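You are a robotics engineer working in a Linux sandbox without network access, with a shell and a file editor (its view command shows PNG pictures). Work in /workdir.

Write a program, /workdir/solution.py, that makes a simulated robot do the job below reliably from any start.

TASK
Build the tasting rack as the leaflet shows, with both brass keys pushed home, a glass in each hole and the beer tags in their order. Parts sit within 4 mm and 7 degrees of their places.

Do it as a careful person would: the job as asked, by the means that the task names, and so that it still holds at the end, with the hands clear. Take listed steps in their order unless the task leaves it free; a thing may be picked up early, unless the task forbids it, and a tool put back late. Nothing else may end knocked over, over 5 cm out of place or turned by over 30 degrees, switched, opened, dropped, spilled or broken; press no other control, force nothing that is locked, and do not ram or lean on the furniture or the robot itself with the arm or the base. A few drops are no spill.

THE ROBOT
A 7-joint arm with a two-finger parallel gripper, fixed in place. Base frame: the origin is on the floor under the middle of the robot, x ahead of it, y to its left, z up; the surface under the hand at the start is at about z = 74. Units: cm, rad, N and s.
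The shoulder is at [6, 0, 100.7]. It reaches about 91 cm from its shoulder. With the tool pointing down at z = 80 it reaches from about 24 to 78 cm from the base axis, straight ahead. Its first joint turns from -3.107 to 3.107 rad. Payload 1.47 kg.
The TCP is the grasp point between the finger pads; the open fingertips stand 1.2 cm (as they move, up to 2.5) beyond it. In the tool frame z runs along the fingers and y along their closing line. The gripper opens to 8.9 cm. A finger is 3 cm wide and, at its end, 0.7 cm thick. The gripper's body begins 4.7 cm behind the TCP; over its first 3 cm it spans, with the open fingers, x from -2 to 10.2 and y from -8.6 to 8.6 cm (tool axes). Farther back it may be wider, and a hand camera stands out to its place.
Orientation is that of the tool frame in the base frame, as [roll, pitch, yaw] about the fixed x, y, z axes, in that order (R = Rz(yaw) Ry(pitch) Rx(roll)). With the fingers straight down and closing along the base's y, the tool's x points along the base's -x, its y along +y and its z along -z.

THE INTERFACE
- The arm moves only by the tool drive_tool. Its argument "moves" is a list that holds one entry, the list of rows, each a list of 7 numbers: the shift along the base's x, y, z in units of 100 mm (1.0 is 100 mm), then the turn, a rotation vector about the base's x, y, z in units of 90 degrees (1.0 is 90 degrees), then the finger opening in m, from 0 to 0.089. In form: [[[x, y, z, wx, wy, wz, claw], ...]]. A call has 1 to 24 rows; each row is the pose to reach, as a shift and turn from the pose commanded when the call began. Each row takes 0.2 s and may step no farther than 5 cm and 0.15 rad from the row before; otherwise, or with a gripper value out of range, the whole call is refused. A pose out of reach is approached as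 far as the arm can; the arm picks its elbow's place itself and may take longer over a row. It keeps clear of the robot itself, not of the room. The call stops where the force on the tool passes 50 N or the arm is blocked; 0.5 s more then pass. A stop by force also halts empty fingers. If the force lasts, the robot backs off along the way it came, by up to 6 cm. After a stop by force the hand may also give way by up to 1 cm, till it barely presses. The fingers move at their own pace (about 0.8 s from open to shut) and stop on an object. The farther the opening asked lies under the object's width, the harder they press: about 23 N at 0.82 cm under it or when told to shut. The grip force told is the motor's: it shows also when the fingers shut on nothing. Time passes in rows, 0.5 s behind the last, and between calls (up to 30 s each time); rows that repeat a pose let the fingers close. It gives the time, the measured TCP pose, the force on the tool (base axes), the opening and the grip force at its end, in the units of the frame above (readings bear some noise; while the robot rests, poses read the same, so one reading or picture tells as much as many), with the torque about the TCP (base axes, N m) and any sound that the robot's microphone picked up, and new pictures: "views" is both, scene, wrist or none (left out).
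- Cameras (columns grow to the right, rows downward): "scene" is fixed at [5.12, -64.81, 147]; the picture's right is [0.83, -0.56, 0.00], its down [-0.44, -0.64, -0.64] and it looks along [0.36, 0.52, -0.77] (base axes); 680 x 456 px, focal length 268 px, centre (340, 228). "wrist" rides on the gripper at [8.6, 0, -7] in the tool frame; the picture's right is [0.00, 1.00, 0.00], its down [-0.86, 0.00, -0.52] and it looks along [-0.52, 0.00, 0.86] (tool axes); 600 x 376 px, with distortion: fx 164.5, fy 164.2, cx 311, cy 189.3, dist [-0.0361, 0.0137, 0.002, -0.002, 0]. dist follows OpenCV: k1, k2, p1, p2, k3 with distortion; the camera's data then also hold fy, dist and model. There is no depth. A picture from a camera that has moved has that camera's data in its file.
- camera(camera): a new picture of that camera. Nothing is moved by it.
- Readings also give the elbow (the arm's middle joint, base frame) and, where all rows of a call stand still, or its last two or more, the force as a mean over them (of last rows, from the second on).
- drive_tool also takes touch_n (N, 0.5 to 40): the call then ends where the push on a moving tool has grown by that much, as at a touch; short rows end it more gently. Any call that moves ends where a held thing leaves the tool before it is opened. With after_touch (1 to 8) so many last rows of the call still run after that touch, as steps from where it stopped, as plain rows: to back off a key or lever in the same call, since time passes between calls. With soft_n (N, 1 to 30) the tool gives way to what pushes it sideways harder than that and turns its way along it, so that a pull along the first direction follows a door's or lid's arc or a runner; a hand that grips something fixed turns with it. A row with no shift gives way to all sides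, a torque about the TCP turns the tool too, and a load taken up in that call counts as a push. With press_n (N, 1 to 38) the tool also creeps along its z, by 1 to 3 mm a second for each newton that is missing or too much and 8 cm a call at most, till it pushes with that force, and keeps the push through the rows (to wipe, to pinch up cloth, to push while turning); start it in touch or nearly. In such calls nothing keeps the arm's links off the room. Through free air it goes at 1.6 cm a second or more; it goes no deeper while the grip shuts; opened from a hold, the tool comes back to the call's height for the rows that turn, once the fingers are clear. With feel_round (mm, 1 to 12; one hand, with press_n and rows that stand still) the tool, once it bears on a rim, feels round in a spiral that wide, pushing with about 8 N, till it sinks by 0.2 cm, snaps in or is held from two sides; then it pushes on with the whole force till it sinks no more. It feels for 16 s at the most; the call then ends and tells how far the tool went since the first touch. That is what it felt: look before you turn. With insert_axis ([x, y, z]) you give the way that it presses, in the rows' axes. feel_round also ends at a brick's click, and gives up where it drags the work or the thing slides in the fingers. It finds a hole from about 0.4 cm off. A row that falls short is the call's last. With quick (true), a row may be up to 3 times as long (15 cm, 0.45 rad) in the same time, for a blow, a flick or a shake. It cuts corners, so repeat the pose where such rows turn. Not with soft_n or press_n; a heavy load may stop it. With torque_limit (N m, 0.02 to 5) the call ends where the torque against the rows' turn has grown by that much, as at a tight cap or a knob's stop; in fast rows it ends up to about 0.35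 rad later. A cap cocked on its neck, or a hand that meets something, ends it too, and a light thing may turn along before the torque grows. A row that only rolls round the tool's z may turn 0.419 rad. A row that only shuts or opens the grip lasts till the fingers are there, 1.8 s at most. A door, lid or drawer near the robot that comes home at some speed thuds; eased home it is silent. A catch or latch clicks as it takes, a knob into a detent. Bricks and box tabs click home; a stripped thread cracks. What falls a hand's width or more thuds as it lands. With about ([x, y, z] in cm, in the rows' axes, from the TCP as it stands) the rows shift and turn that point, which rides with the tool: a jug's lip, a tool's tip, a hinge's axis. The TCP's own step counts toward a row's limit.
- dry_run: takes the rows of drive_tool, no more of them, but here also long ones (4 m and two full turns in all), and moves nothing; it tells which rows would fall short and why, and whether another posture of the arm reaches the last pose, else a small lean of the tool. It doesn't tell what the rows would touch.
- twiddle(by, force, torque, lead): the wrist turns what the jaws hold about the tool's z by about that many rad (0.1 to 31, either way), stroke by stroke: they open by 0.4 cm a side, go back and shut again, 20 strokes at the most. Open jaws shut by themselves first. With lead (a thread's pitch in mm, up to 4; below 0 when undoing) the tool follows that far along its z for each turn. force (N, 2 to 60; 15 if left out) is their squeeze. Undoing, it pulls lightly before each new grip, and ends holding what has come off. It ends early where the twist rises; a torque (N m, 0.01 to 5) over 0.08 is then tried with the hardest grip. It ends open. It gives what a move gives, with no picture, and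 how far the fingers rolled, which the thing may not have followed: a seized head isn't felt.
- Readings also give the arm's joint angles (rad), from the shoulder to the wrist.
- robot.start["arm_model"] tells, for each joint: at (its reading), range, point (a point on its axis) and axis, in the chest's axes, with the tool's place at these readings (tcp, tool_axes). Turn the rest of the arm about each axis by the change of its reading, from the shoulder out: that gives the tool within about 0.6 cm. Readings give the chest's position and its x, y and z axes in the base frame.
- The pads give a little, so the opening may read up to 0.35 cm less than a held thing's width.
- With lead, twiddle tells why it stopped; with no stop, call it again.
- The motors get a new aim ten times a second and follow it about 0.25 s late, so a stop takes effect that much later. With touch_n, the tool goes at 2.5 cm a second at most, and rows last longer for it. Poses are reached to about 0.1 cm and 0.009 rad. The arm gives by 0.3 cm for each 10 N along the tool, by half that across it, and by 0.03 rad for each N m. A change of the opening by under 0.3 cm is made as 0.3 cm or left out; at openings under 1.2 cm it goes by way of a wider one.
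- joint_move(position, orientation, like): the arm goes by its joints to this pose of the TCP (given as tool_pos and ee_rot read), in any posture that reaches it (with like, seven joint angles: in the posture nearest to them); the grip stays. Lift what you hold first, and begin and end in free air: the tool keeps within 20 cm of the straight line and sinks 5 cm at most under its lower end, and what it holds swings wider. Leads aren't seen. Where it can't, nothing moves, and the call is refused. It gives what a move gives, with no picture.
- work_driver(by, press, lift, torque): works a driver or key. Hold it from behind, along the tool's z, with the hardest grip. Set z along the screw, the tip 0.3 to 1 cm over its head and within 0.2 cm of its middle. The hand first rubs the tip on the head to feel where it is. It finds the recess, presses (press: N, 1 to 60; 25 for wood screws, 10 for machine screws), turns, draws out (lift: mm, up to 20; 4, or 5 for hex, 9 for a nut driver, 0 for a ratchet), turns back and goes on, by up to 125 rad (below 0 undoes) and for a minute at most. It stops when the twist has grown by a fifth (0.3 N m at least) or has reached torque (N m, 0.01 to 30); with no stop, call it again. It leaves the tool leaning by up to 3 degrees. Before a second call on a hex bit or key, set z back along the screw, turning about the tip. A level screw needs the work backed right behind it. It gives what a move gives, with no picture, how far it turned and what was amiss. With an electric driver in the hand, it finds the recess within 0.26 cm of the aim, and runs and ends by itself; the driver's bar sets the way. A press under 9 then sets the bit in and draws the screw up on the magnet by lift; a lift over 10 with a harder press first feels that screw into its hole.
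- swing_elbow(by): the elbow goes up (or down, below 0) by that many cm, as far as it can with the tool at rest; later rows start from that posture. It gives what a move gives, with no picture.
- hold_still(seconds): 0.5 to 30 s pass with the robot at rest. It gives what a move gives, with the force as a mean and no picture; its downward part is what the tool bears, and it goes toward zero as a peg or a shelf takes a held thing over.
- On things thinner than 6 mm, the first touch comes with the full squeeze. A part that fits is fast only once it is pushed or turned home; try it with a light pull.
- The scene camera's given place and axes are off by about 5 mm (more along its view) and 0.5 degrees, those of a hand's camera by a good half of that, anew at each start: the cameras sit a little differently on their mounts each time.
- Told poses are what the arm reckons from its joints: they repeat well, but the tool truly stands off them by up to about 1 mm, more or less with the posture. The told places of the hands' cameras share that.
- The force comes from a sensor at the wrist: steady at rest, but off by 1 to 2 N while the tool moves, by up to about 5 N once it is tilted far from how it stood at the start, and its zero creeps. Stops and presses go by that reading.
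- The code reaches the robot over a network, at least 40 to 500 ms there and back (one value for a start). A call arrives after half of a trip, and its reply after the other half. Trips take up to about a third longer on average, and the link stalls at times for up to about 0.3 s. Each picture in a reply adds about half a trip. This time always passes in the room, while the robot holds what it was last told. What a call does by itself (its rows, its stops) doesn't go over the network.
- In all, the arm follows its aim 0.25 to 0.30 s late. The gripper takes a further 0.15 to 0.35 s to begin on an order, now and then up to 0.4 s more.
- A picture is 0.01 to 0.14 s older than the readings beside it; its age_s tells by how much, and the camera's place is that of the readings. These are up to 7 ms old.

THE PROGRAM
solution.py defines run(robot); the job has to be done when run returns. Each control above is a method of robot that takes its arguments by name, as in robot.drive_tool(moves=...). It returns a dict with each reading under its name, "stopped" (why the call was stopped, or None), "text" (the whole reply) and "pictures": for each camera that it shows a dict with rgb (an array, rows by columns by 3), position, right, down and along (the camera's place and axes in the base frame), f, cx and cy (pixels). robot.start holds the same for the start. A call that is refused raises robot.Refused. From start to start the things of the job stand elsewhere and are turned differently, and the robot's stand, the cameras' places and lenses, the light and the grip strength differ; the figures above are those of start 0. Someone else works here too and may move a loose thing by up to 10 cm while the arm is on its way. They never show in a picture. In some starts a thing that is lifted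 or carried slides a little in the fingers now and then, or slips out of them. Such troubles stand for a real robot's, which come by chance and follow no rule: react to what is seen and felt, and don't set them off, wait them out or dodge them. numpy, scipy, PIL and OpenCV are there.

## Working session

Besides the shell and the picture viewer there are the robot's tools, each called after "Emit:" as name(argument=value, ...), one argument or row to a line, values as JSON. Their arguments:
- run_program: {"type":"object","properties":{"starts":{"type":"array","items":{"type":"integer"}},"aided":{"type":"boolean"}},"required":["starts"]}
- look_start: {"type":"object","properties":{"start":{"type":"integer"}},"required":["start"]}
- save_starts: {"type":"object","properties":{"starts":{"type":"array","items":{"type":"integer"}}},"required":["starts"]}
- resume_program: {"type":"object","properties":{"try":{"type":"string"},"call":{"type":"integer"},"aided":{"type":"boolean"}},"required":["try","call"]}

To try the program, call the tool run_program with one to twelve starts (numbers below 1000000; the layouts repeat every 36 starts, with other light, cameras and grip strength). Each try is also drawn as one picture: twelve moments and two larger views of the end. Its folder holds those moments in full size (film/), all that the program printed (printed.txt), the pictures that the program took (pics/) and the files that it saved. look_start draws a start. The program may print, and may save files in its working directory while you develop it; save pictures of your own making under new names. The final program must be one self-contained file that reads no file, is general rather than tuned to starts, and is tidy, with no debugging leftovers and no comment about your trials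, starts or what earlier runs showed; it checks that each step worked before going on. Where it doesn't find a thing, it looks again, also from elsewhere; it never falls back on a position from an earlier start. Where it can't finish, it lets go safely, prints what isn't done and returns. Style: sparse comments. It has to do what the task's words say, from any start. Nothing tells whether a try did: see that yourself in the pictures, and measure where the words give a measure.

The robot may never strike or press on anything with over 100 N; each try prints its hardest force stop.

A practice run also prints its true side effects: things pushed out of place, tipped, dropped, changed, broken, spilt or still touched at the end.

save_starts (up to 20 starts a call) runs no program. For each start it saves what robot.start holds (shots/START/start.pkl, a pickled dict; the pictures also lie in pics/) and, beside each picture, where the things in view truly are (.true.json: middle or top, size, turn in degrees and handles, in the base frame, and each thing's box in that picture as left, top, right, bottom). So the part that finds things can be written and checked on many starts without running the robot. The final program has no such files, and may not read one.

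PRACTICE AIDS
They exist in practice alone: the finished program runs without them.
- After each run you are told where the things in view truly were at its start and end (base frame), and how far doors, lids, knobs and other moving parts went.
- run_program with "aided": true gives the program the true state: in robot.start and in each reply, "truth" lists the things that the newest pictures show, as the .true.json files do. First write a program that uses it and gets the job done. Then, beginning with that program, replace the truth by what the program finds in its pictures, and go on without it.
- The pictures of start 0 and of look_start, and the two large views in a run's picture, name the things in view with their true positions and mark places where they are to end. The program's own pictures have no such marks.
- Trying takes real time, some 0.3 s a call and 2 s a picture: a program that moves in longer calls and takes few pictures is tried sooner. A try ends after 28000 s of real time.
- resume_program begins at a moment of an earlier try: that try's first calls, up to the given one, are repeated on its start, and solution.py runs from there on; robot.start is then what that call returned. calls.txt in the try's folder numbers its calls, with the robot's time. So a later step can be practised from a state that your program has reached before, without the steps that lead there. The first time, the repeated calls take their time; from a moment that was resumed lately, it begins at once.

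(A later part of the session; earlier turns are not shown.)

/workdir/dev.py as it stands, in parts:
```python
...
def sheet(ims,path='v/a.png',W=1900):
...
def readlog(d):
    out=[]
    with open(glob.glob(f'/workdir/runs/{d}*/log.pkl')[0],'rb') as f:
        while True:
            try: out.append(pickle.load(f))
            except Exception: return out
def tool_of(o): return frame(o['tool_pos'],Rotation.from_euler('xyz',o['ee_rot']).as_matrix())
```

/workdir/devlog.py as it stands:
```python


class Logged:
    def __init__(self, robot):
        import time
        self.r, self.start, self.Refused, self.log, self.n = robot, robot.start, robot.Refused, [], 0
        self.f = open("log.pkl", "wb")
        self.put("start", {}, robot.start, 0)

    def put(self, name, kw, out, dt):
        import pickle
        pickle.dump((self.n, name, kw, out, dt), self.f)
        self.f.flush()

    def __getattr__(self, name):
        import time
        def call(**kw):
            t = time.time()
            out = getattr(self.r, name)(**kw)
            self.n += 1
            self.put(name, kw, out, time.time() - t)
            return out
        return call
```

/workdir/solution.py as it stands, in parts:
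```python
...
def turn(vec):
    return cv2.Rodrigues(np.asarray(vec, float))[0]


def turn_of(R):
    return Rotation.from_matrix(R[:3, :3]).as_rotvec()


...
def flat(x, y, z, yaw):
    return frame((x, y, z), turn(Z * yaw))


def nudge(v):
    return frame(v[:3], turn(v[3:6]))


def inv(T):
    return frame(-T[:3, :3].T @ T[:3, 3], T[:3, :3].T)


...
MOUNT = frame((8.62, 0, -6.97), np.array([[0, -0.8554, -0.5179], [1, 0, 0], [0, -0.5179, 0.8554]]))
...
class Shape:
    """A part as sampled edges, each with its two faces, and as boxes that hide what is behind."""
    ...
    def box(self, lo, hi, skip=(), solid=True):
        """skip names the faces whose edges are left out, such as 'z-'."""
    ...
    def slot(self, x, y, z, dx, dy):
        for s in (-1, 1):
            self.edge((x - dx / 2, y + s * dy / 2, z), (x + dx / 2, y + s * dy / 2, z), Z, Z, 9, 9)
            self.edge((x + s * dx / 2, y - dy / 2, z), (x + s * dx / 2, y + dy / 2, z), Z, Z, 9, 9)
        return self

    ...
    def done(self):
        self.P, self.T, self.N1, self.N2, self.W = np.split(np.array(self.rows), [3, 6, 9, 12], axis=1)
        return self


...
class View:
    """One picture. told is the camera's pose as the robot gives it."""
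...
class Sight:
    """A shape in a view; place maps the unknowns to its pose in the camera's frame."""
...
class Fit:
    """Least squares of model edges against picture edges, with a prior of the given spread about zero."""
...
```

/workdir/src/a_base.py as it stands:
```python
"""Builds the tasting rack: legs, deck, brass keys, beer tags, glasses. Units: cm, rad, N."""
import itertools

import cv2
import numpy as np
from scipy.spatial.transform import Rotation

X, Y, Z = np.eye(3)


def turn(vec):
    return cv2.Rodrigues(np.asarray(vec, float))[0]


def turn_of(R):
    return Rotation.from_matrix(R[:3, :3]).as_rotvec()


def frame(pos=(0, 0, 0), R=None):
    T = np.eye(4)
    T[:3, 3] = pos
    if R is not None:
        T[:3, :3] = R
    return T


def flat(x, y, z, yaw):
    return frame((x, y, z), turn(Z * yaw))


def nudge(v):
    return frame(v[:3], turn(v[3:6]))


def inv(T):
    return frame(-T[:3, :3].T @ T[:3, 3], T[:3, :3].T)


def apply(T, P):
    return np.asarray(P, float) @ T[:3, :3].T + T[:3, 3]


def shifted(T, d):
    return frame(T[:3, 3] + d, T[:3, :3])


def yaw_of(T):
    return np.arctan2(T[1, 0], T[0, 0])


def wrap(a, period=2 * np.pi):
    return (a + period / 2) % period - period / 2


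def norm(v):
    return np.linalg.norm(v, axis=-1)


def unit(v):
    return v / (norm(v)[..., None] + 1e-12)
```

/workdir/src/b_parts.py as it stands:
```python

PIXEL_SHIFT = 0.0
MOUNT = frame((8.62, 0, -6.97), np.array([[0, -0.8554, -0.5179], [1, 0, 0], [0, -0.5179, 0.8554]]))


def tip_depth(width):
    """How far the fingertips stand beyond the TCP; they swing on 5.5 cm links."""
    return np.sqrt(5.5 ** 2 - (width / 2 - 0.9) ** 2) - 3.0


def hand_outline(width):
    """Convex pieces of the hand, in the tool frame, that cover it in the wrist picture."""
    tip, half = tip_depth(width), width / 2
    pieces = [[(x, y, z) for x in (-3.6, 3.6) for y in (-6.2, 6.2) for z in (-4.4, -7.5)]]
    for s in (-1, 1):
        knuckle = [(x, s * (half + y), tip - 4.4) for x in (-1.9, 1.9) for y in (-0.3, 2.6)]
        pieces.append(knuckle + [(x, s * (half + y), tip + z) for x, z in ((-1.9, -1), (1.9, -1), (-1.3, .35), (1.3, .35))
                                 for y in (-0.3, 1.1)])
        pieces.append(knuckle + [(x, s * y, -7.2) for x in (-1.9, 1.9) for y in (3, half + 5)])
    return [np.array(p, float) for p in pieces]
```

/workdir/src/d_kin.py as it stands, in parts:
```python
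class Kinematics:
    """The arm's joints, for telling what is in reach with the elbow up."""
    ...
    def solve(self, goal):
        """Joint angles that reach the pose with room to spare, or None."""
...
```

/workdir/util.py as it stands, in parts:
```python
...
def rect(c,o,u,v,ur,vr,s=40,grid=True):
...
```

```bash
cd /workdir; grep -v want runs/006_start8/printed.txt | head -44 | cut -c1-190; cat > t3.py <<'E'
exec(open('dev.py').read())
L=readlog('006')
import collections
D=collections.defaultdict(list)
for n,name,kw,o,dt in L: D[name].append(dt)
print({k:np.mean(v) for k,v in D.items()})
print([(n,kw['camera']) for n,name,kw,o,dt in L if name=='camera'])
print([o['text'] for n,name,kw,o,dt in L if 'touch_n' in kw][0])
print(L[2][3]['text'], L[2][3]['taken'])
sc=[(n,o['pictures']['scene']) for n,name,kw,o,dt in L if name=='camera' and kw['camera']=='scene']
import util
ims=[]
for i,(n,c) in enumerate(sc):
    T=tool_of(L[n-1][3]); a=0 if abs(T[:3,0]@c['right'])>.5 else 1
    if i<4: ims.append(util.rect(c,T[:3,3],T[:3,a],-T[:3,2],(-4,4),(-10,4),45))
    elif i in (4,6,8): ims.append(util.rect(c,T[:3,3],T[:3,a],-T[:3,2],(-10,12),(-3,17),28))
sheet(ims)
E
python3 t3.py
```

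```text
jm t 3.5 None err [ 0.01 -0.05 -0.01] [ 0.004  0.    -0.003] q [0.201, -0.244, 0.049, 2.201, 0.009, 1.185, 0.241] F [0.2, -0.2, 0.2] 8.89 0.0
   mount [ 8.63  -0.039 -6.99 ] [ 0.002 -0.001  0.002] ['stopped', 'text', 'taken', 'pictures']
jm t 5.1 None err [ 0.05 -0.06  0.01] [ 0.007 -0.005 -0.002] q [0.6, 0.255, 0.052, 1.784, -0.016, 1.112, 0.394] F [0.5, 0.1, 0.0] 8.89 0.1
   mount [ 8.671 -0.028 -6.901] [ 0.005 -0.003 -0.   ] ['stopped', 'text', 'taken', 'pictures']
go t 6.8 None err [-0.06  0.07  0.  ] [-0.008  0.008 -0.002] q [0.593, 0.319, 0.054, 1.908, -0.019, 0.902, 0.393] F [0.1, -0.1, 0.3] 3.19 0.1
go t 7.7 None err [ 0.05 -0.03 -0.01] [0.003 0.001 0.007] q [0.599, 0.326, 0.052, 1.895, -0.024, 0.922, 0.408] F [0.1, -0.2, 0.0] 3.19 0.0
   mount [ 8.65  -0.056 -6.97 ] [0.002 0.    0.002] ['stopped', 'text', 'taken', 'pictures']
go t 8.8 None err [-0.04  0.05 -0.02] [-0.007  0.    -0.002] q [0.592, 0.326, 0.054, 1.897, -0.016, 0.915, 0.389] F [-0.1, -0.2, 0.3] 3.19 0.0
   mount [ 8.653 -0.083 -6.952] [0.001 0.001 0.003] ['stopped', 'text', 'taken', 'pictures']
go t 10.4 None err [-0.07 -0.06  0.  ] [ 0.002 -0.005 -0.002] q [0.595, 0.412, 0.054, 1.927, -0.028, 0.808, 0.4] F [0.2, -0.1, 0.3] 3.19 0.0
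   mount [ 8.644 -0.065 -6.933] [0.    0.001 0.002] ['stopped', 'text', 'taken', 'pictures']
go t 12.5 None err [0.07 0.08 0.01] [ 0.001  0.002 -0.002] q [0.597, 0.403, 0.052, 1.944, -0.031, 0.794, 0.403] F [0.0, -0.3, 0.1] 1.21 21.8
   mount [ 8.647 -0.079 -6.983] [0.002 0.001 0.002] ['stopped', 'text', 'taken', 'pictures']
go t 14.7 None err [ 0.03 -0.04  0.01] [0.001 0.002 0.007] q [0.595, 0.356, 0.054, 1.916, -0.028, 0.867, 0.41] F [0.3, -0.1, -0.3] 1.21 22.0
   mount [ 8.671 -0.016 -6.953] [0.002 0.001 0.002] ['stopped', 'text', 'taken', 'pictures']
go t 16.4 None err [-0.05 -0.01 -0.05] [ 0.001 -0.005 -0.   ] q [0.585, 0.237, 0.066, 1.747, -0.016, 1.161, 0.393] F [0.2, 0.0, -0.5] 1.21 22.2
   mount [ 8.638 -0.07  -6.943] [0.003 0.002 0.002] ['stopped', 'text', 'taken', 'pictures']
jm t 18.2 None err [-0.022  0.022 -0.013] [-0.001 -0.001 -0.001] q [0.454, -0.131, 0.044, 1.96, 0.771, 1.166, 0.063] F [-0.2, -0.1, -0.5] 1.21 21.8
   mount [ 8.615 -0.054 -6.928] [0.003 0.001 0.001] ['stopped', 'text', 'taken', 'pictures']
jm t 21.2 None err [-0.002  0.002  0.017] [-0.001 -0.001  0.003] q [0.515, -0.134, -0.01, 1.963, 0.763, 1.155, -1.499] F [0.1, 0.4, -0.4] 1.21 21.8
   mount [ 8.697  0.039 -6.894] [-0.003  0.001  0.001] ['stopped', 'text', 'taken', 'pictures']
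jm t 24.6 None err [ 0.04 -0.03  0.02] [ 0.     0.004 -0.002] q [0.646, 0.246, 0.002, 1.798, -0.003, 1.096, 0.384] F [-0.1, -0.1, 0.0] 1.21 21.7
go t 26.0 None err [0.02 0.01 0.02] [-0.001 -0.003  0.002] q [0.635, 0.374, 0.009, 1.922, -0.002, 0.85, 0.384] F [0.2, -0.2, 0.1] 1.21 22.6
go t 26.8 None err [-0.07  0.01 -0.02] [ 0.    -0.003 -0.   ] q [0.635, 0.375, 0.009, 1.918, -0.002, 0.852, 0.384] F [0.0, 0.0, 0.1] 1.21 21.8
   mount [ 8.652 -0.07  -6.946] [0.002 0.001 0.003] ['stopped', 'text', 'taken', 'pictures']
go t 29.8 stopped in row 8: the force on the tool changed by as much as was asked; the commanded pose now lies on the row's line, as far along as the tool got err [ 0.02 -0.01 -0.29] [-0.002
   mount [ 8.657 -0.061 -6.995] [0.002 0.002 0.004] ['stopped', 'text', 'taken', 'pictures']
go t 31.9 None err [0. 0. 0.] [0.002 0.001 0.   ] q [0.637, 0.403, 0.009, 1.943, -0.009, 0.792, 0.391] F [0.1, -0.2, 0.0] 3.23 0.0
go t 33.3 None err [ 0.06  0.   -0.01] [-0.002 -0.     0.002] q [0.627, 0.246, 0.019, 1.796, -0.003, 1.1, 0.387] F [0.2, -0.3, 0.0] 3.23 0.1
jm t 35.8 None err [-0.05  0.   -0.04] [-0.001 -0.004 -0.   ] q [0.503, 0.375, -0.009, 1.716, 0.007, 1.054, 1.801] F [0.2, -0.2, 0.1] 3.23 0.1
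   mount [ 8.564 -0.037 -6.967] [ 0.003 -0.001  0.001] ['stopped', 'text', 'taken', 'pictures']
go t 37.0 None err [ 0.04 -0.02 -0.03] [-0.003  0.003 -0.002] q [0.506, 0.459, -0.009, 1.808, 0.005, 0.871, 1.801] F [0.2, -0.3, 0.4] 2.44 0.0
go t 37.9 None err [ 0.07  0.   -0.01] [-0.003  0.005 -0.002] q [0.506, 0.457, -0.009, 1.81, 0.005, 0.869, 1.801] F [0.1, -0.1, 0.2] 2.44 0.1
   mount [ 8.532 -0.041 -6.957] [ 0.004 -0.001  0.002] ['stopped', 'text', 'taken', 'pictures']
go t 38.9 None err [-0.02  0.05  0.12] [ 0.008 -0.004 -0.002] q [0.508, 0.468, -0.012, 1.794, 0.0, 0.887, 1.805] F [0.0, -0.2, 0.1] 2.44 0.0
   mount [ 8.57  -0.021 -6.98 ] [ 0.003 -0.002  0.001] ['stopped', 'text', 'taken', 'pictures']
go t 40.6 None err [ 0.   -0.06 -0.04] [-0.002  0.001  0.007] q [0.506, 0.546, -0.01, 1.831, 0.009, 0.763, 1.806] F [0.0, -0.1, -0.1] 2.44 0.1
   mount [ 8.602 -0.04  -6.947] [ 0.004 -0.003  0.   ] ['stopped', 'text', 'taken', 'pictures']
go t 42.6 None err [-0.03 -0.04 -0.08] [-0.    -0.006 -0.001] q [0.503, 0.55, -0.009, 1.82, 0.01, 0.775, 1.796] F [0.2, -0.1, 0.8] 0.68 21.7
   mount [ 8.592 -0.038 -6.948] [ 0.003 -0.002 -0.   ] ['stopped', 'text', 'taken', 'pictures']
go t 44.7 None err [-0.01  0.08  0.06] [-0.     0.002 -0.002] q [0.506, 0.492, -0.012, 1.82, 0.007, 0.826, 1.798] F [0.1, 0.0, -0.2] 0.68 22.3
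   mount [ 8.585 -0.002 -6.98 ] [ 0.002 -0.003  0.001] ['stopped', 'text', 'taken', 'pictures']
go t 46.1 None err [0.04 0.06 0.03] [-0.     0.002 -0.002] q [0.51, 0.349, -0.016, 1.696, 0.005, 1.094, 1.801] F [-0.1, -0.1, -0.2] 0.68 21.8
   mount [ 8.525 -0.05  -7.   ] [ 0.002 -0.003  0.001] ['stopped', 'text', 'taken', 'pictures']
{'start': np.float64(0.0), 'joint_move': np.float64(2.1016785417284285), 'camera': np.float64(1.2141028576427035), 'drive_tool': np.float64(1.359881145613534)}
[(2, 'wrist'), (4, 'wrist'), (7, 'wrist'), (9, 'wrist'), (11, 'wrist'), (13, 'wrist'), (15, 'wrist'), (17, 'wrist'), (19, 'scene'), (20, 'wrist'), (22, 'scene'), (23, 'wrist'), (27, 'wrist'), (29, 'wrist'), (33, 'wrist'), (36, 'wrist'), (38, 'wrist'), (40, 'wrist'), (42, 'wrist'), (44, 'wrist'), (46, 'wrist'), (48, 'scene'), (49, 'wrist'), (51, 'scene'), (52, 'wrist'), (56, 'wrist'), (58, 'wrist'), (63, 'scene'), (64, 'wrist'), (67, 'scene'), (68, 'wrist'), (71, 'scene'), (72, 'wrist'), (75, 'scene'), (76, 'wrist'), (78, 'scene')]
time_s: 29.8
tool_pos: [49.08, 32.41, 82.49]
ee_rot: [-3.141, -0.004, 0.262]
wrist_force: [0.1, -0.1, 0.7]
torque: [-0.01, 0.04, 0.0]
gripper_width: 1.21
grip_force: 22.3
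joint angles: [0.637, 0.403, 0.009, 1.943, -0.009, 0.792, 0.389]
elbow: [19.1, 9.83, 125.59]
joints allow a turn about the tool's z of: [3.316, -4.014]
chest position: [0.0, -0.0, 100.69]
chest axes: [[1.0, 0.0, 0.0], [0.0, 1.0, 0.0], [0.0, 0.0, 1.0]]
stopped in row 8: the force on the tool changed by as much as was asked; the commanded pose now lies on the row's line, as far along as the tool got
taken 
```

View /workdir/v/a.png

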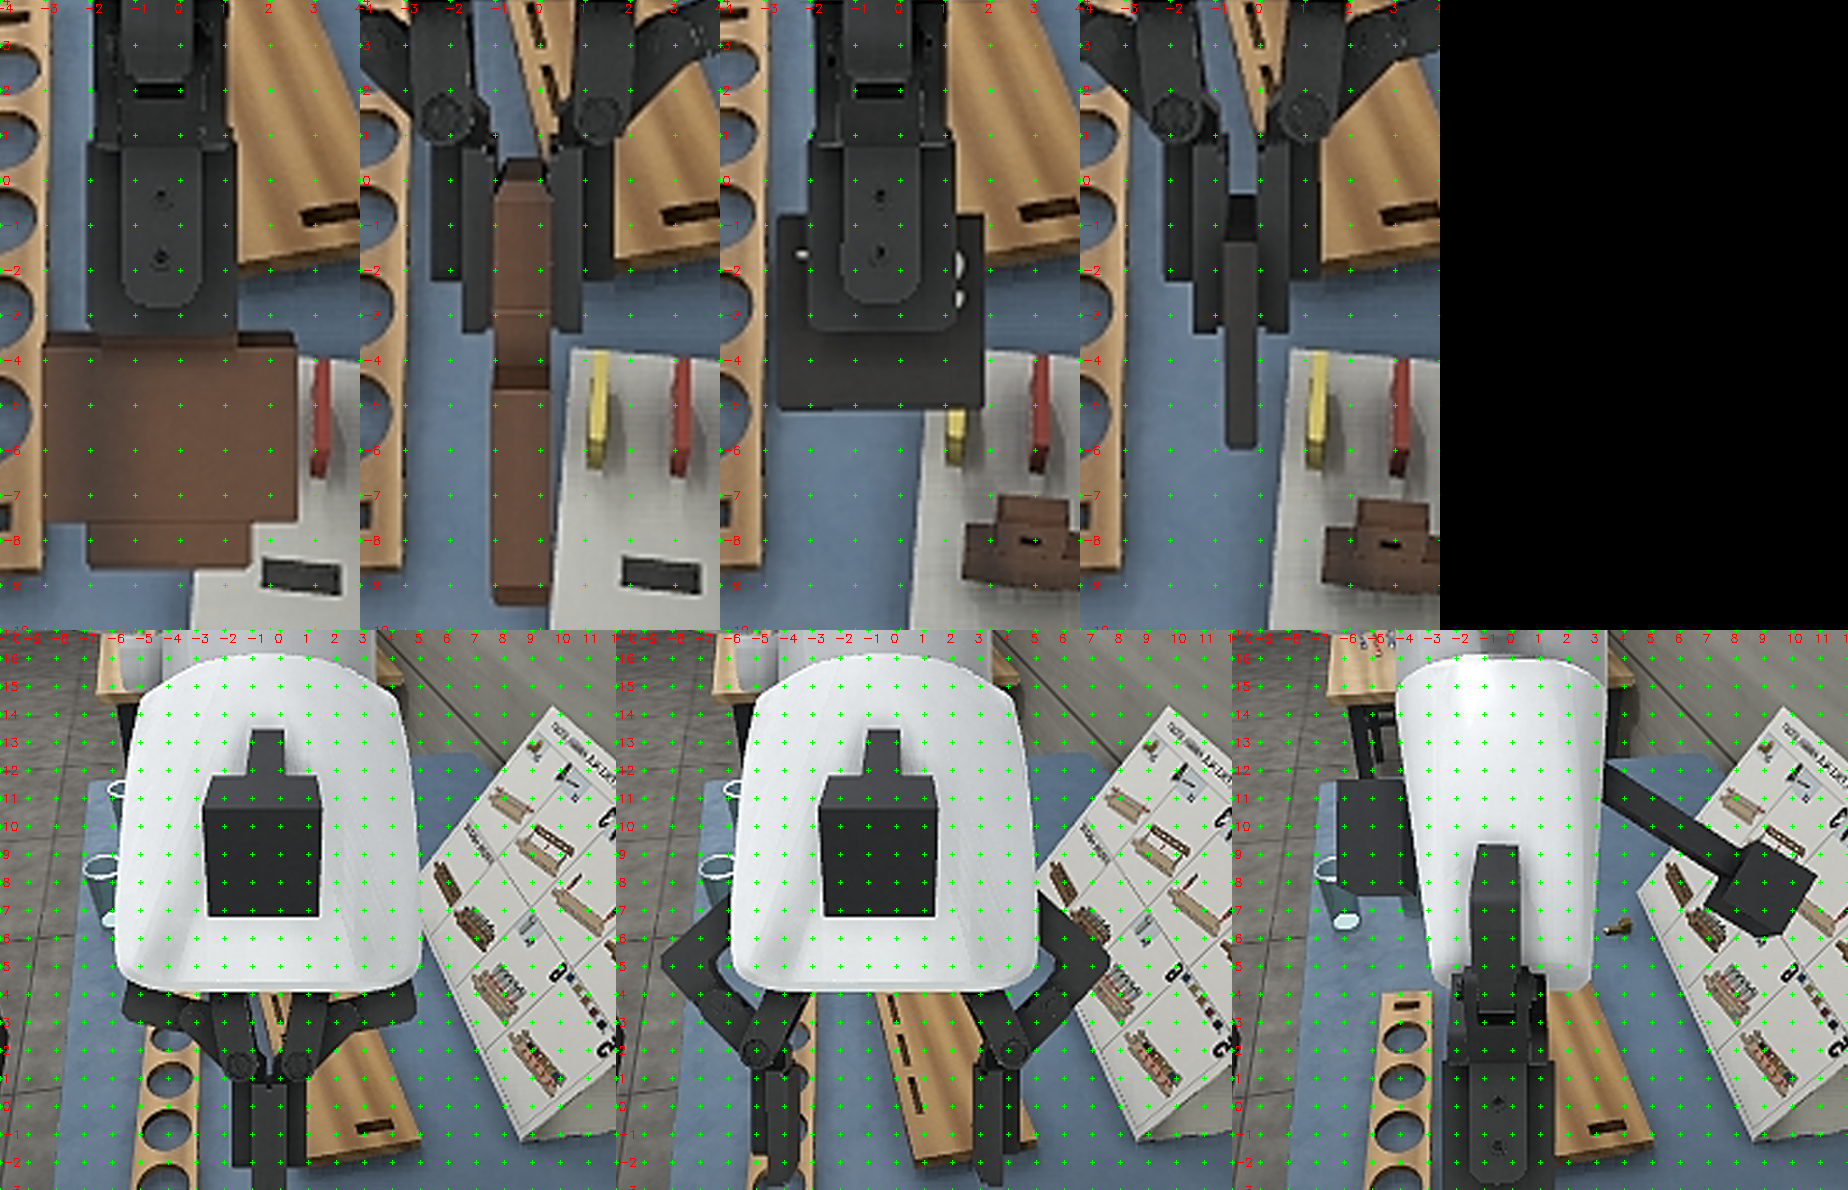

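```bash
cd /workdir; cat src/a_base.py src/b_parts.py src/c_fit.py src/d_kin.py devlog.py > solution.py; cat >> solution.py <<'E'
DOWN=np.diag([1.,-1,-1])
def run(robot):
    robot=Logged(robot); K=Kinematics(robot.start)
    G=frame((48,-4,84),DOWN)
    robot.joint_move(position=[48,-4,95],orientation=[np.pi,0,0],like=[float(a) for a in K.solve(G)])
    def rel(d,n=1,hold=0,**kw):
        d=np.array(list(d)+[0]*(6-len(d)),float)
        rows=[[*(d[:3]*k/n/10),*(d[3:]*k/n/(np.pi/2)),0.03] for k in list(range(1,n+1))+[n]*hold]
        robot.drive_tool(moves=[np.array(rows).tolist()],views='wrist',**kw)
    rel((0,0,-11),4)
    rel((0,0,0),1,3)
    for k in range(4): rel((.03,0,0))
    for k in range(4): rel((-.03,0,0))
    for k in range(3): rel((0,.05,0))
    for k in range(3): rel((0,-.05,0))
    for k in range(3): rel((0,0,-.3),2)
    for k in range(2): rel((0,0,.45),2)
    for k in range(3): rel((0,0,0,0,0,.004))
    for k in range(3): rel((0,0,0,0,0,-.004))
    for k in range(2): rel((0,0,0,0,.005,0))
    for k in range(2): rel((0,0,0,0,-.005,0))
    for k in range(2):
        rel((0,0,3),2); rel((0,0,-3),6)
    rel((0,0,3),2); rel((0,0,-3),6,touch_n=5)
    rel((0,0,3),2); rel((0,0,-3),6,soft_n=3)
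E
```

```text
(no output)
```

Emit:
run_program(
  starts=[8,44],
  aided=true,
)

```text
start 8: the program ran to its end; ended at 48 s after 40 calls; force stops 0; side effects: none; picture: runs/007_start8/film.png
truly, at the start (base frame, cm): flight paddle middle [53.6, -7.2, 75.1], turned -91.0 degrees; rack leg middle [49.1, 32.4, 78.9], turned -75.0 degrees; brass key middle [53.3, -55.9, 74.9], turned 82.0 degrees; rack leg middle [58.8, 35.1, 78.9], turned -75.0 degrees; brass key middle [66.5, -17.8, 74.9], turned 0.0 degrees; glass deck middle [36.0, 9.7, 74.6], turned -84.0 degrees; flight glass middle [40.2, -36.7, 78.8], turned 108.0 degrees; pilsner tag middle [59.9, 28.1, 76.6], turned -75.0 degrees; flight glass middle [33.2, -46.9, 78.8], turned 155.0 degrees; wheat tag middle [47.7, 24.8, 76.6], turned -75.0 degrees; flight glass middle [30.4, -25.7, 78.8], turned -146.0 degrees; pale ale tag middle [63.9, 29.2, 76.6], turned -75.0 degrees; flight glass middle [40.1, -27.7, 78.8], turned 27.0 degrees; amber tag middle [51.8, 25.9, 76.6], turned -75.0 degrees; flight glass middle [58.7, -36.4, 78.8], turned 35.0 degrees; stout tag middle [55.8, 27.0, 76.6], turned -75.0 degrees
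truly, at the end (base frame, cm): flight paddle middle [53.6, -7.2, 75.1], turned -91.0 degrees; rack leg middle [49.1, 32.4, 78.9], turned -75.0 degrees; rack leg middle [58.8, 35.1, 78.9], turned -75.0 degrees; brass key middle [66.5, -17.8, 74.9], turned 0.0 degrees; glass deck middle [36.0, 9.7, 74.6], turned -84.0 degrees; flight glass middle [40.2, -36.7, 78.8], turned 108.0 degrees; pilsner tag middle [59.9, 28.1, 76.6], turned -75.0 degrees; flight glass middle [33.2, -46.9, 78.8], turned 155.0 degrees; wheat tag middle [47.7, 24.8, 76.6], turned -75.0 degrees; flight glass middle [30.4, -25.7, 78.8], turned -146.0 degrees; pale ale tag middle [63.9, 29.2, 76.6], turned -75.0 degrees; flight glass middle [40.1, -27.7, 78.8], turned 27.0 degrees; amber tag middle [51.8, 25.9, 76.6], turned -75.0 degrees; flight glass middle [58.7, -36.4, 78.8], turned 35.0 degrees; stout tag middle [55.8, 27.0, 76.6], turned -75.0 degrees; leaflet middle [80.4, -4.2, 87.3], turned -88.0 degrees

start 44: the program ran to its end; ended at 56 s after 40 calls; force stops 0; side effects: none; picture: runs/007_start44/film.png
truly, at the start (base frame, cm): flight paddle middle [53.6, -7.2, 75.1], turned -91.0 degrees; rack leg middle [49.1, 32.4, 78.9], turned -75.0 degrees; brass key middle [53.3, -55.9, 74.9], turned 82.0 degrees; rack leg middle [58.8, 35.1, 78.9], turned -75.0 degrees; brass key middle [66.5, -17.8, 74.9], turned 0.0 degrees; glass deck middle [36.0, 9.7, 74.6], turned -84.0 degrees; flight glass middle [40.2, -36.7, 78.8], turned 108.0 degrees; pilsner tag middle [59.9, 28.1, 76.6], turned -75.0 degrees; flight glass middle [33.2, -46.9, 78.8], turned 155.0 degrees; wheat tag middle [47.7, 24.8, 76.6], turned -75.0 degrees; flight glass middle [30.4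, -25.7, 78.8], turned -146.0 degrees; pale ale tag middle [63.9, 29.2, 76.6], turned -75.0 degrees; flight glass middle [40.1, -27.7, 78.8], turned 27.0 degrees; amber tag middle [51.8, 25.9, 76.6], turned -75.0 degrees; flight glass middle [58.7, -36.4, 78.8], turned 35.0 degrees; stout tag middle [55.8, 27.0, 76.6], turned -75.0 degrees
truly, at the end (base frame, cm): flight paddle middle [53.6, -7.2, 75.1], turned -91.0 degrees; brass key middle [53.3, -55.9, 74.9], turned 82.0 degrees; brass key middle [66.5, -17.8, 74.9], turned 0.0 degrees; glass deck middle [36.0, 9.7, 74.6], turned -84.0 degrees; flight glass middle [40.2, -36.7, 78.8], turned 108.0 degrees; pilsner tag middle [59.9, 28.1, 76.6], turned -75.0 degrees; flight glass middle [33.2, -46.9, 78.8], turned 155.0 degrees; wheat tag middle [47.7, 24.8, 76.6], turned -75.0 degrees; flight glass middle [30.4, -25.7, 78.8], turned -146.0 degrees; pale ale tag middle [63.9, 29.2, 76.6], turned -75.0 degrees; flight glass middle [40.1, -27.7, 78.8], turned 27.0 degrees; amber tag middle [51.8, 25.9, 76.6], turned -75.0 degrees; flight glass middle [58.7, -36.4, 78.8], turned 35.0 degrees; leaflet middle [80.4, -4.2, 87.3], turned -88.0 degrees; slotted block middle [55.0, 29.9, 74.8], turned -75.0 degrees
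```

```bash
cd /workdir; ls -l --time-style=full-iso runs/007*/log.pkl runs/007*/solution.py | cut -c30-; cat > t4.py <<'E'
exec(open('dev.py').read())
def paddle():
    s=Shape(0.6)
    s.box((-19.6,-6,-2.1),(19.6,6,0),skip=('z-',)); s.step=.25
    for k in (-1,1): s.slot(k*17.4,2,0,1.3,3.7)
    for k in range(-2,3): s.slot(k*6.2,-4.4,0,4.7,.8)
    return s.done()
P=paddle()
for run in ('007_start8','007_start44'):
    L=readlog(run); print(run,sum(l[4] for l in L))
    Tp=flat(53.6,-7.2,76.1,np.radians(-91))@frame((-3.3,0,0))
    cmd=frame((48,-4,95),np.diag([1.,-1,-1])); rows=[]
    for n,name,kw,o,dt in L[2:]:
        r=np.array(kw['moves'][0][-1]); cmd=frame(cmd[:3,3]+r[:3]*10,turn(r[3:6]*np.pi/2)@cmd[:3,:3])
        v=View(o['pictures']['wrist'],o['gripper_width'])
        f=Fit([Sight(v,P,lambda x:inv(v.told@nudge(x))@Tp)],[1]*3+[.05]*3)
        tv=v.told@nudge(f.x)@inv(MOUNT); tc=v.told@inv(MOUNT); tt=tool_of(o)
        e=lambda T:np.r_[(T-cmd)[:3,3]*10,turn_of(T@inv(cmd))*1000]
        rows.append(np.r_[r[:3]*100,r[3:6]*np.pi/2*1000,e(tv),e(tc),e(tt)])
    A=np.array(rows); A[:,6:]-=A[:,6:].mean(0)
    np.set_printoptions(precision=1,formatter={'float':lambda x:'%5.1f'%x})
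    if run.endswith('t8'):
      for a in A: print(a[:6],a[6:12],a[12:18],a[18:24])
    print('std vis-cmd',A[:,6:12].std(0)*10,'\nvis-cam',(A[:,6:12]-A[:,12:18]).std(0)*10,'\nvis-tool',(A[:,6:12]-A[:,18:24]).std(0)*10,'\ncam-tool',(A[:,12:18]-A[:,18:24]).std(0)*10)
E
python3 t4.py
```

```text
2821 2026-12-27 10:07:54.774062864 +0000 runs/007_start44/log.pkl
4625 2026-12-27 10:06:41.800806786 +0000 runs/007_start44/solution.py
2411 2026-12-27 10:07:48.106062929 +0000 runs/007_start8/log.pkl
4625 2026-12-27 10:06:41.843809584 +0000 runs/007_start8/solution.py
007_start8 63.56964182853699
[  0.0   0.0 -110.0   0.0   0.0   0.0] [ -0.1  -0.1   0.0   0.1  -0.8   0.0] [ -0.0  -0.1   0.1   0.1   0.2   0.1] [  0.0  -0.1   0.1   0.2   0.1   0.1]
[  0.0   0.0   0.0   0.0   0.0   0.0] [ -0.0  -0.1   0.1   0.2  -1.2   0.0] [  0.1  -0.1   0.2   0.1   0.1   0.1] [  0.0  -0.1   0.2   0.2   0.1   0.1]
[  0.3   0.0   0.0   0.0   0.0   0.0] [ -0.3  -0.1   0.1   0.2  -1.2   0.0] [ -0.2  -0.1   0.2   0.1   0.1   0.1] [ -0.3  -0.1   0.2   0.2   0.1   0.1]
[  0.3   0.0   0.0   0.0   0.0   0.0] [ -0.6  -0.1   0.1   0.1  -1.2   0.0] [ -0.5  -0.1   0.2   0.1   0.1   0.1] [ -0.6  -0.1   0.2   0.2   0.1   0.1]
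[  0.3   0.0   0.0   0.0   0.0   0.0] [  0.2  -0.0   0.2   0.6  -0.3  -0.1] [  0.2   0.1   0.2   0.2  -0.5   0.0] [  0.1   0.2   0.3   0.2   0.1   0.1]
[  0.3   0.0   0.0   0.0   0.0   0.0] [ -0.2   0.0   0.2   0.4  -0.1  -0.0] [ -0.1   0.1   0.2   0.2  -0.4   0.0] [ -0.3   0.2   0.2   0.2   0.1   0.1]
[ -0.3   0.0   0.0   0.0   0.0   0.0] [  0.2  -0.0   0.2   0.5  -0.2  -0.0] [  0.2   0.1   0.2   0.2  -0.5   0.0] [  0.0   0.2   0.2   0.2   0.1   0.1]
[ -0.3   0.0   0.0   0.0   0.0   0.0] [  0.4  -0.0   0.2   0.5  -0.2  -0.1] [  0.5   0.1   0.2   0.2  -0.5   0.0] [  0.3   0.2   0.2   0.2   0.1   0.1]
[ -0.3   0.0   0.0   0.0   0.0   0.0] [ -0.4  -0.1   0.1   0.2  -1.1  -0.0] [ -0.3  -0.1   0.0   0.3  -0.0  -0.0] [ -0.3   0.0   0.3   0.2   0.1   0.1]
[ -0.3   0.0   0.0   0.0   0.0   0.0] [ -0.1  -0.1   0.1   0.2  -1.5   0.0] [  0.1  -0.0   0.1   0.3  -0.1  -0.0] [  0.1   0.0   0.3   0.2   0.1   0.1]
[  0.0   0.5   0.0   0.0   0.0   0.0] [ -0.0  -0.6   0.1   0.2  -1.2  -0.0] [  0.1  -0.5   0.1   0.2  -0.0  -0.0] [  0.1  -0.5   0.3   0.2   0.1   0.1]
[  0.0   0.5   0.0   0.0   0.0   0.0] [ -0.2  -0.1   0.1   0.5  -0.7   0.1] [ -0.2   0.0   0.1  -0.0  -0.2   0.0] [ -0.3   0.0   0.3   0.2   0.1   0.1]
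[  0.0   0.5   0.0   0.0   0.0   0.0] [ -0.1  -0.7   0.2   0.4  -0.7   0.1] [ -0.2  -0.6   0.2  -0.0  -0.3  -0.1] [ -0.3  -0.6   0.3   0.2   0.1   0.1]
[  0.0  -0.5   0.0   0.0   0.0   0.0] [ -0.1  -0.1   0.2   0.4  -0.4   0.1] [ -0.2  -0.0   0.2   0.0  -0.2  -0.2] [ -0.3  -0.1   0.3   0.2   0.1   0.1]
[  0.0  -0.5   0.0   0.0   0.0   0.0] [ -0.2   0.4   0.1   0.3  -0.8   0.2] [ -0.2   0.4   0.2   0.0  -0.2  -0.1] [ -0.3   0.4   0.3   0.2   0.1   0.1]
[  0.0  -0.5   0.0   0.0   0.0   0.0] [ -0.0  -0.3   0.2   0.4  -1.4  -0.2] [  0.0  -0.2   0.1   0.4  -0.4  -0.2] [ -0.1  -0.1   0.3   0.2   0.1   0.1]
[  0.0   0.0  -3.0   0.0   0.0   0.0] [  0.3   0.1   0.0  -0.2   1.1  -0.1] [  0.3  -0.1  -0.3   0.3  -0.0   0.1] [  0.3  -0.1  -0.2   0.2   0.1   0.1]
[  0.0   0.0  -3.0   0.0   0.0   0.0] [  0.1  -0.2  -0.5   0.4   0.3   0.0] [  0.2   0.1  -0.4   0.2   0.2  -0.0] [  0.1  -0.2  -0.6   0.2   0.1   0.1]
[  0.0   0.0  -3.0   0.0   0.0   0.0] [ -0.2  -0.1  -0.5   0.3   0.9   0.0] [ -0.2   0.1  -0.7   0.2   0.7  -0.0] [ -0.3  -0.1  -0.8   0.2   0.1   0.1]
[  0.0   0.0   4.5   0.0   0.0   0.0] [ -0.3   0.0   0.5  -0.3  -0.4  -0.1] [ -0.3  -0.0   0.5   0.0  -1.0  -0.2] [ -0.2  -0.3   0.2   0.2  -1.9   0.1]
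[  0.0   0.0   4.5   0.0   0.0   0.0] [  0.5   0.1   0.1   0.1  -0.0   0.0] [  0.5  -0.1   0.1   0.2  -0.6   0.1] [  0.6   0.1  -0.1   0.2  -1.9   0.1]
[  0.0   0.0   0.0   0.0   0.0   4.0] [  0.3   0.1  -0.2   0.3  -0.1  -4.2] [  0.4  -0.1  -0.2   0.3  -0.2  -3.9] [  0.5   0.1  -0.3   0.2   0.1  -3.9]
[  0.0   0.0   0.0   0.0   0.0   4.0] [  0.4   0.2  -0.1  -0.1   0.2   0.8] [  0.4   0.1   0.1   0.1  -0.1   0.7] [  0.5   0.1  -0.3   0.2   1.1   0.1]
[  0.0   0.0   0.0   0.0   0.0   4.0] [  0.4   0.2  -0.1  -0.1   0.1  -3.3] [  0.4   0.1   0.0   0.1  -0.1  -3.4] [  0.5   0.1  -0.3   0.2   1.1  -3.9]
[  0.0   0.0   0.0   0.0   0.0  -4.0] [  0.4   0.2  -0.1  -0.1   0.1   0.7] [  0.4   0.1   0.1   0.1  -0.1   0.6] [  0.5   0.1  -0.3   0.2   1.1   0.1]
[  0.0   0.0   0.0   0.0   0.0  -4.0] [  0.4   0.3  -0.1  -0.2   0.1   4.7] [  0.4   0.1   0.0   0.1  -0.1   4.6] [  0.5   0.1  -0.3   0.2   1.1   4.1]
[  0.0   0.0   0.0   0.0   0.0  -4.0] [  0.4   0.2  -0.1  -0.0  -0.1  -0.1] [  0.3   0.0   0.0   0.0  -0.3   0.2] [  0.5   0.1  -0.3   0.2   0.1   0.1]
[  0.0   0.0   0.0   0.0   5.0   0.0] [ -0.0   0.1  -0.1  -1.4   3.4  -0.1] [  0.0   0.1  -0.1  -1.6   3.0  -0.2] [  0.1   0.0  -0.3  -1.0   2.1   0.1]
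[  0.0   0.0   0.0   0.0   5.0   0.0] [ -0.0   0.0  -0.1  -1.3  -0.9  -0.1] [  0.0   0.1  -0.1  -1.5  -1.7  -0.1] [ -0.2   0.0   0.0  -0.8  -0.9   0.1]
[  0.0   0.0   0.0   0.0  -5.0   0.0] [ -0.0   0.0  -0.1  -1.3   3.8  -0.1] [  0.0   0.1  -0.1  -1.5   3.2  -0.1] [ -0.2   0.0   0.0  -2.0   2.1   0.1]
[  0.0   0.0   0.0   0.0  -5.0   0.0] [ -0.5   0.0  -0.3   0.1  -0.6   0.3] [ -0.2   0.1  -0.2   0.2  -0.1   0.1] [ -0.4   0.0  -0.1   0.2   0.1   0.1]
[  0.0   0.0  30.0   0.0   0.0   0.0] [  0.1   0.1   0.2  -0.6   1.5   0.2] [ -0.2  -0.2  -0.0  -0.3  -1.0   0.2] [ -0.2  -0.3   0.2  -1.0  -1.9   0.1]
[  0.0   0.0 -30.0   0.0   0.0   0.0] [  0.1  -0.1   0.2   0.2  -0.7   0.2] [  0.4  -0.1   0.2   0.1   0.0   0.1] [  0.0  -0.3   0.3   0.2   0.1   0.1]
[  0.0   0.0  30.0   0.0   0.0   0.0] [  0.2   0.1   0.1  -0.8   1.9   0.2] [ -0.2  -0.0  -0.2  -0.1  -0.8   0.4] [ -0.1  -0.2  -0.1  -1.0  -1.9   0.1]
[  0.0   0.0 -30.0   0.0   0.0   0.0] [ -0.1  -0.1  -0.5   0.0  -0.2   0.1] [ -0.2  -0.1  -0.8   0.5   1.1   0.1] [ -0.1  -0.1  -0.6   0.2   0.1   0.1]
[  0.0   0.0  30.0   0.0   0.0   0.0] [ -0.4   0.1   0.2  -0.1   0.4   0.2] [ -0.6   0.1   0.2  -0.3  -0.7   0.4] [ -0.6   0.1   0.1  -1.0  -1.9   0.1]
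[  0.0   0.0 -30.0   0.0   0.0   0.0] [  0.1   0.2  -0.4   0.0   0.6   0.2] [  0.2   0.2  -0.5   0.3   0.6  -0.0] [  0.4   0.0  -0.6   0.2   0.1   0.1]
[  0.0   0.0  30.0   0.0   0.0   0.0] [ -0.2   0.2  -0.1  -0.3   1.3   0.3] [ -0.7   0.1  -0.0  -0.2   0.2   0.3] [ -0.7   0.2  -0.5  -1.0   0.1   0.1]
[  0.0   0.0 -30.0   0.0   0.0   0.0] [ -0.6  -0.1  -0.1   0.3   0.5  -0.0] [ -0.7  -0.1  -0.3   0.1   0.6   0.0] [ -0.6  -0.2  -0.1   0.2   0.1   0.1]
std vis-cmd [  2.9   1.9   2.2   4.9  11.6  11.6] 
vis-cam [  1.5   1.2   1.3   2.8   9.4   1.4] 
vis-tool [  1.6   1.4   1.6   3.2  13.1   2.5] 
cam-tool [  1.3   1.1   2.0   3.2   7.0   2.3]
007_start44 70.2443311214447
std vis-cmd [  2.8   3.3   3.8  17.2  22.3  12.2] 
vis-cam [  1.2   1.4   1.7   2.5   6.0   2.2] 
vis-tool [  1.5   1.5   1.4   3.9   8.7   5.2] 
cam-tool [  1.6   1.3   1.4   3.4   5.7   4.4]
```

```bash
cd /workdir; cat > t3.py <<'E'
exec(open('dev.py').read())
L=readlog('006')
ims=[]
for n in (4,7,11,13,17,33,36,40,42,46):
    im=L[n][3]['pictures']['wrist']['rgb'][:,:,::-1]
    ims.append(cv2.resize(im[110:330,235:385],None,fx=2.5,fy=2.5,interpolation=cv2.INTER_CUBIC))
sheet(ims)
E
python3 t3.py
```

```text
(no output)
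```

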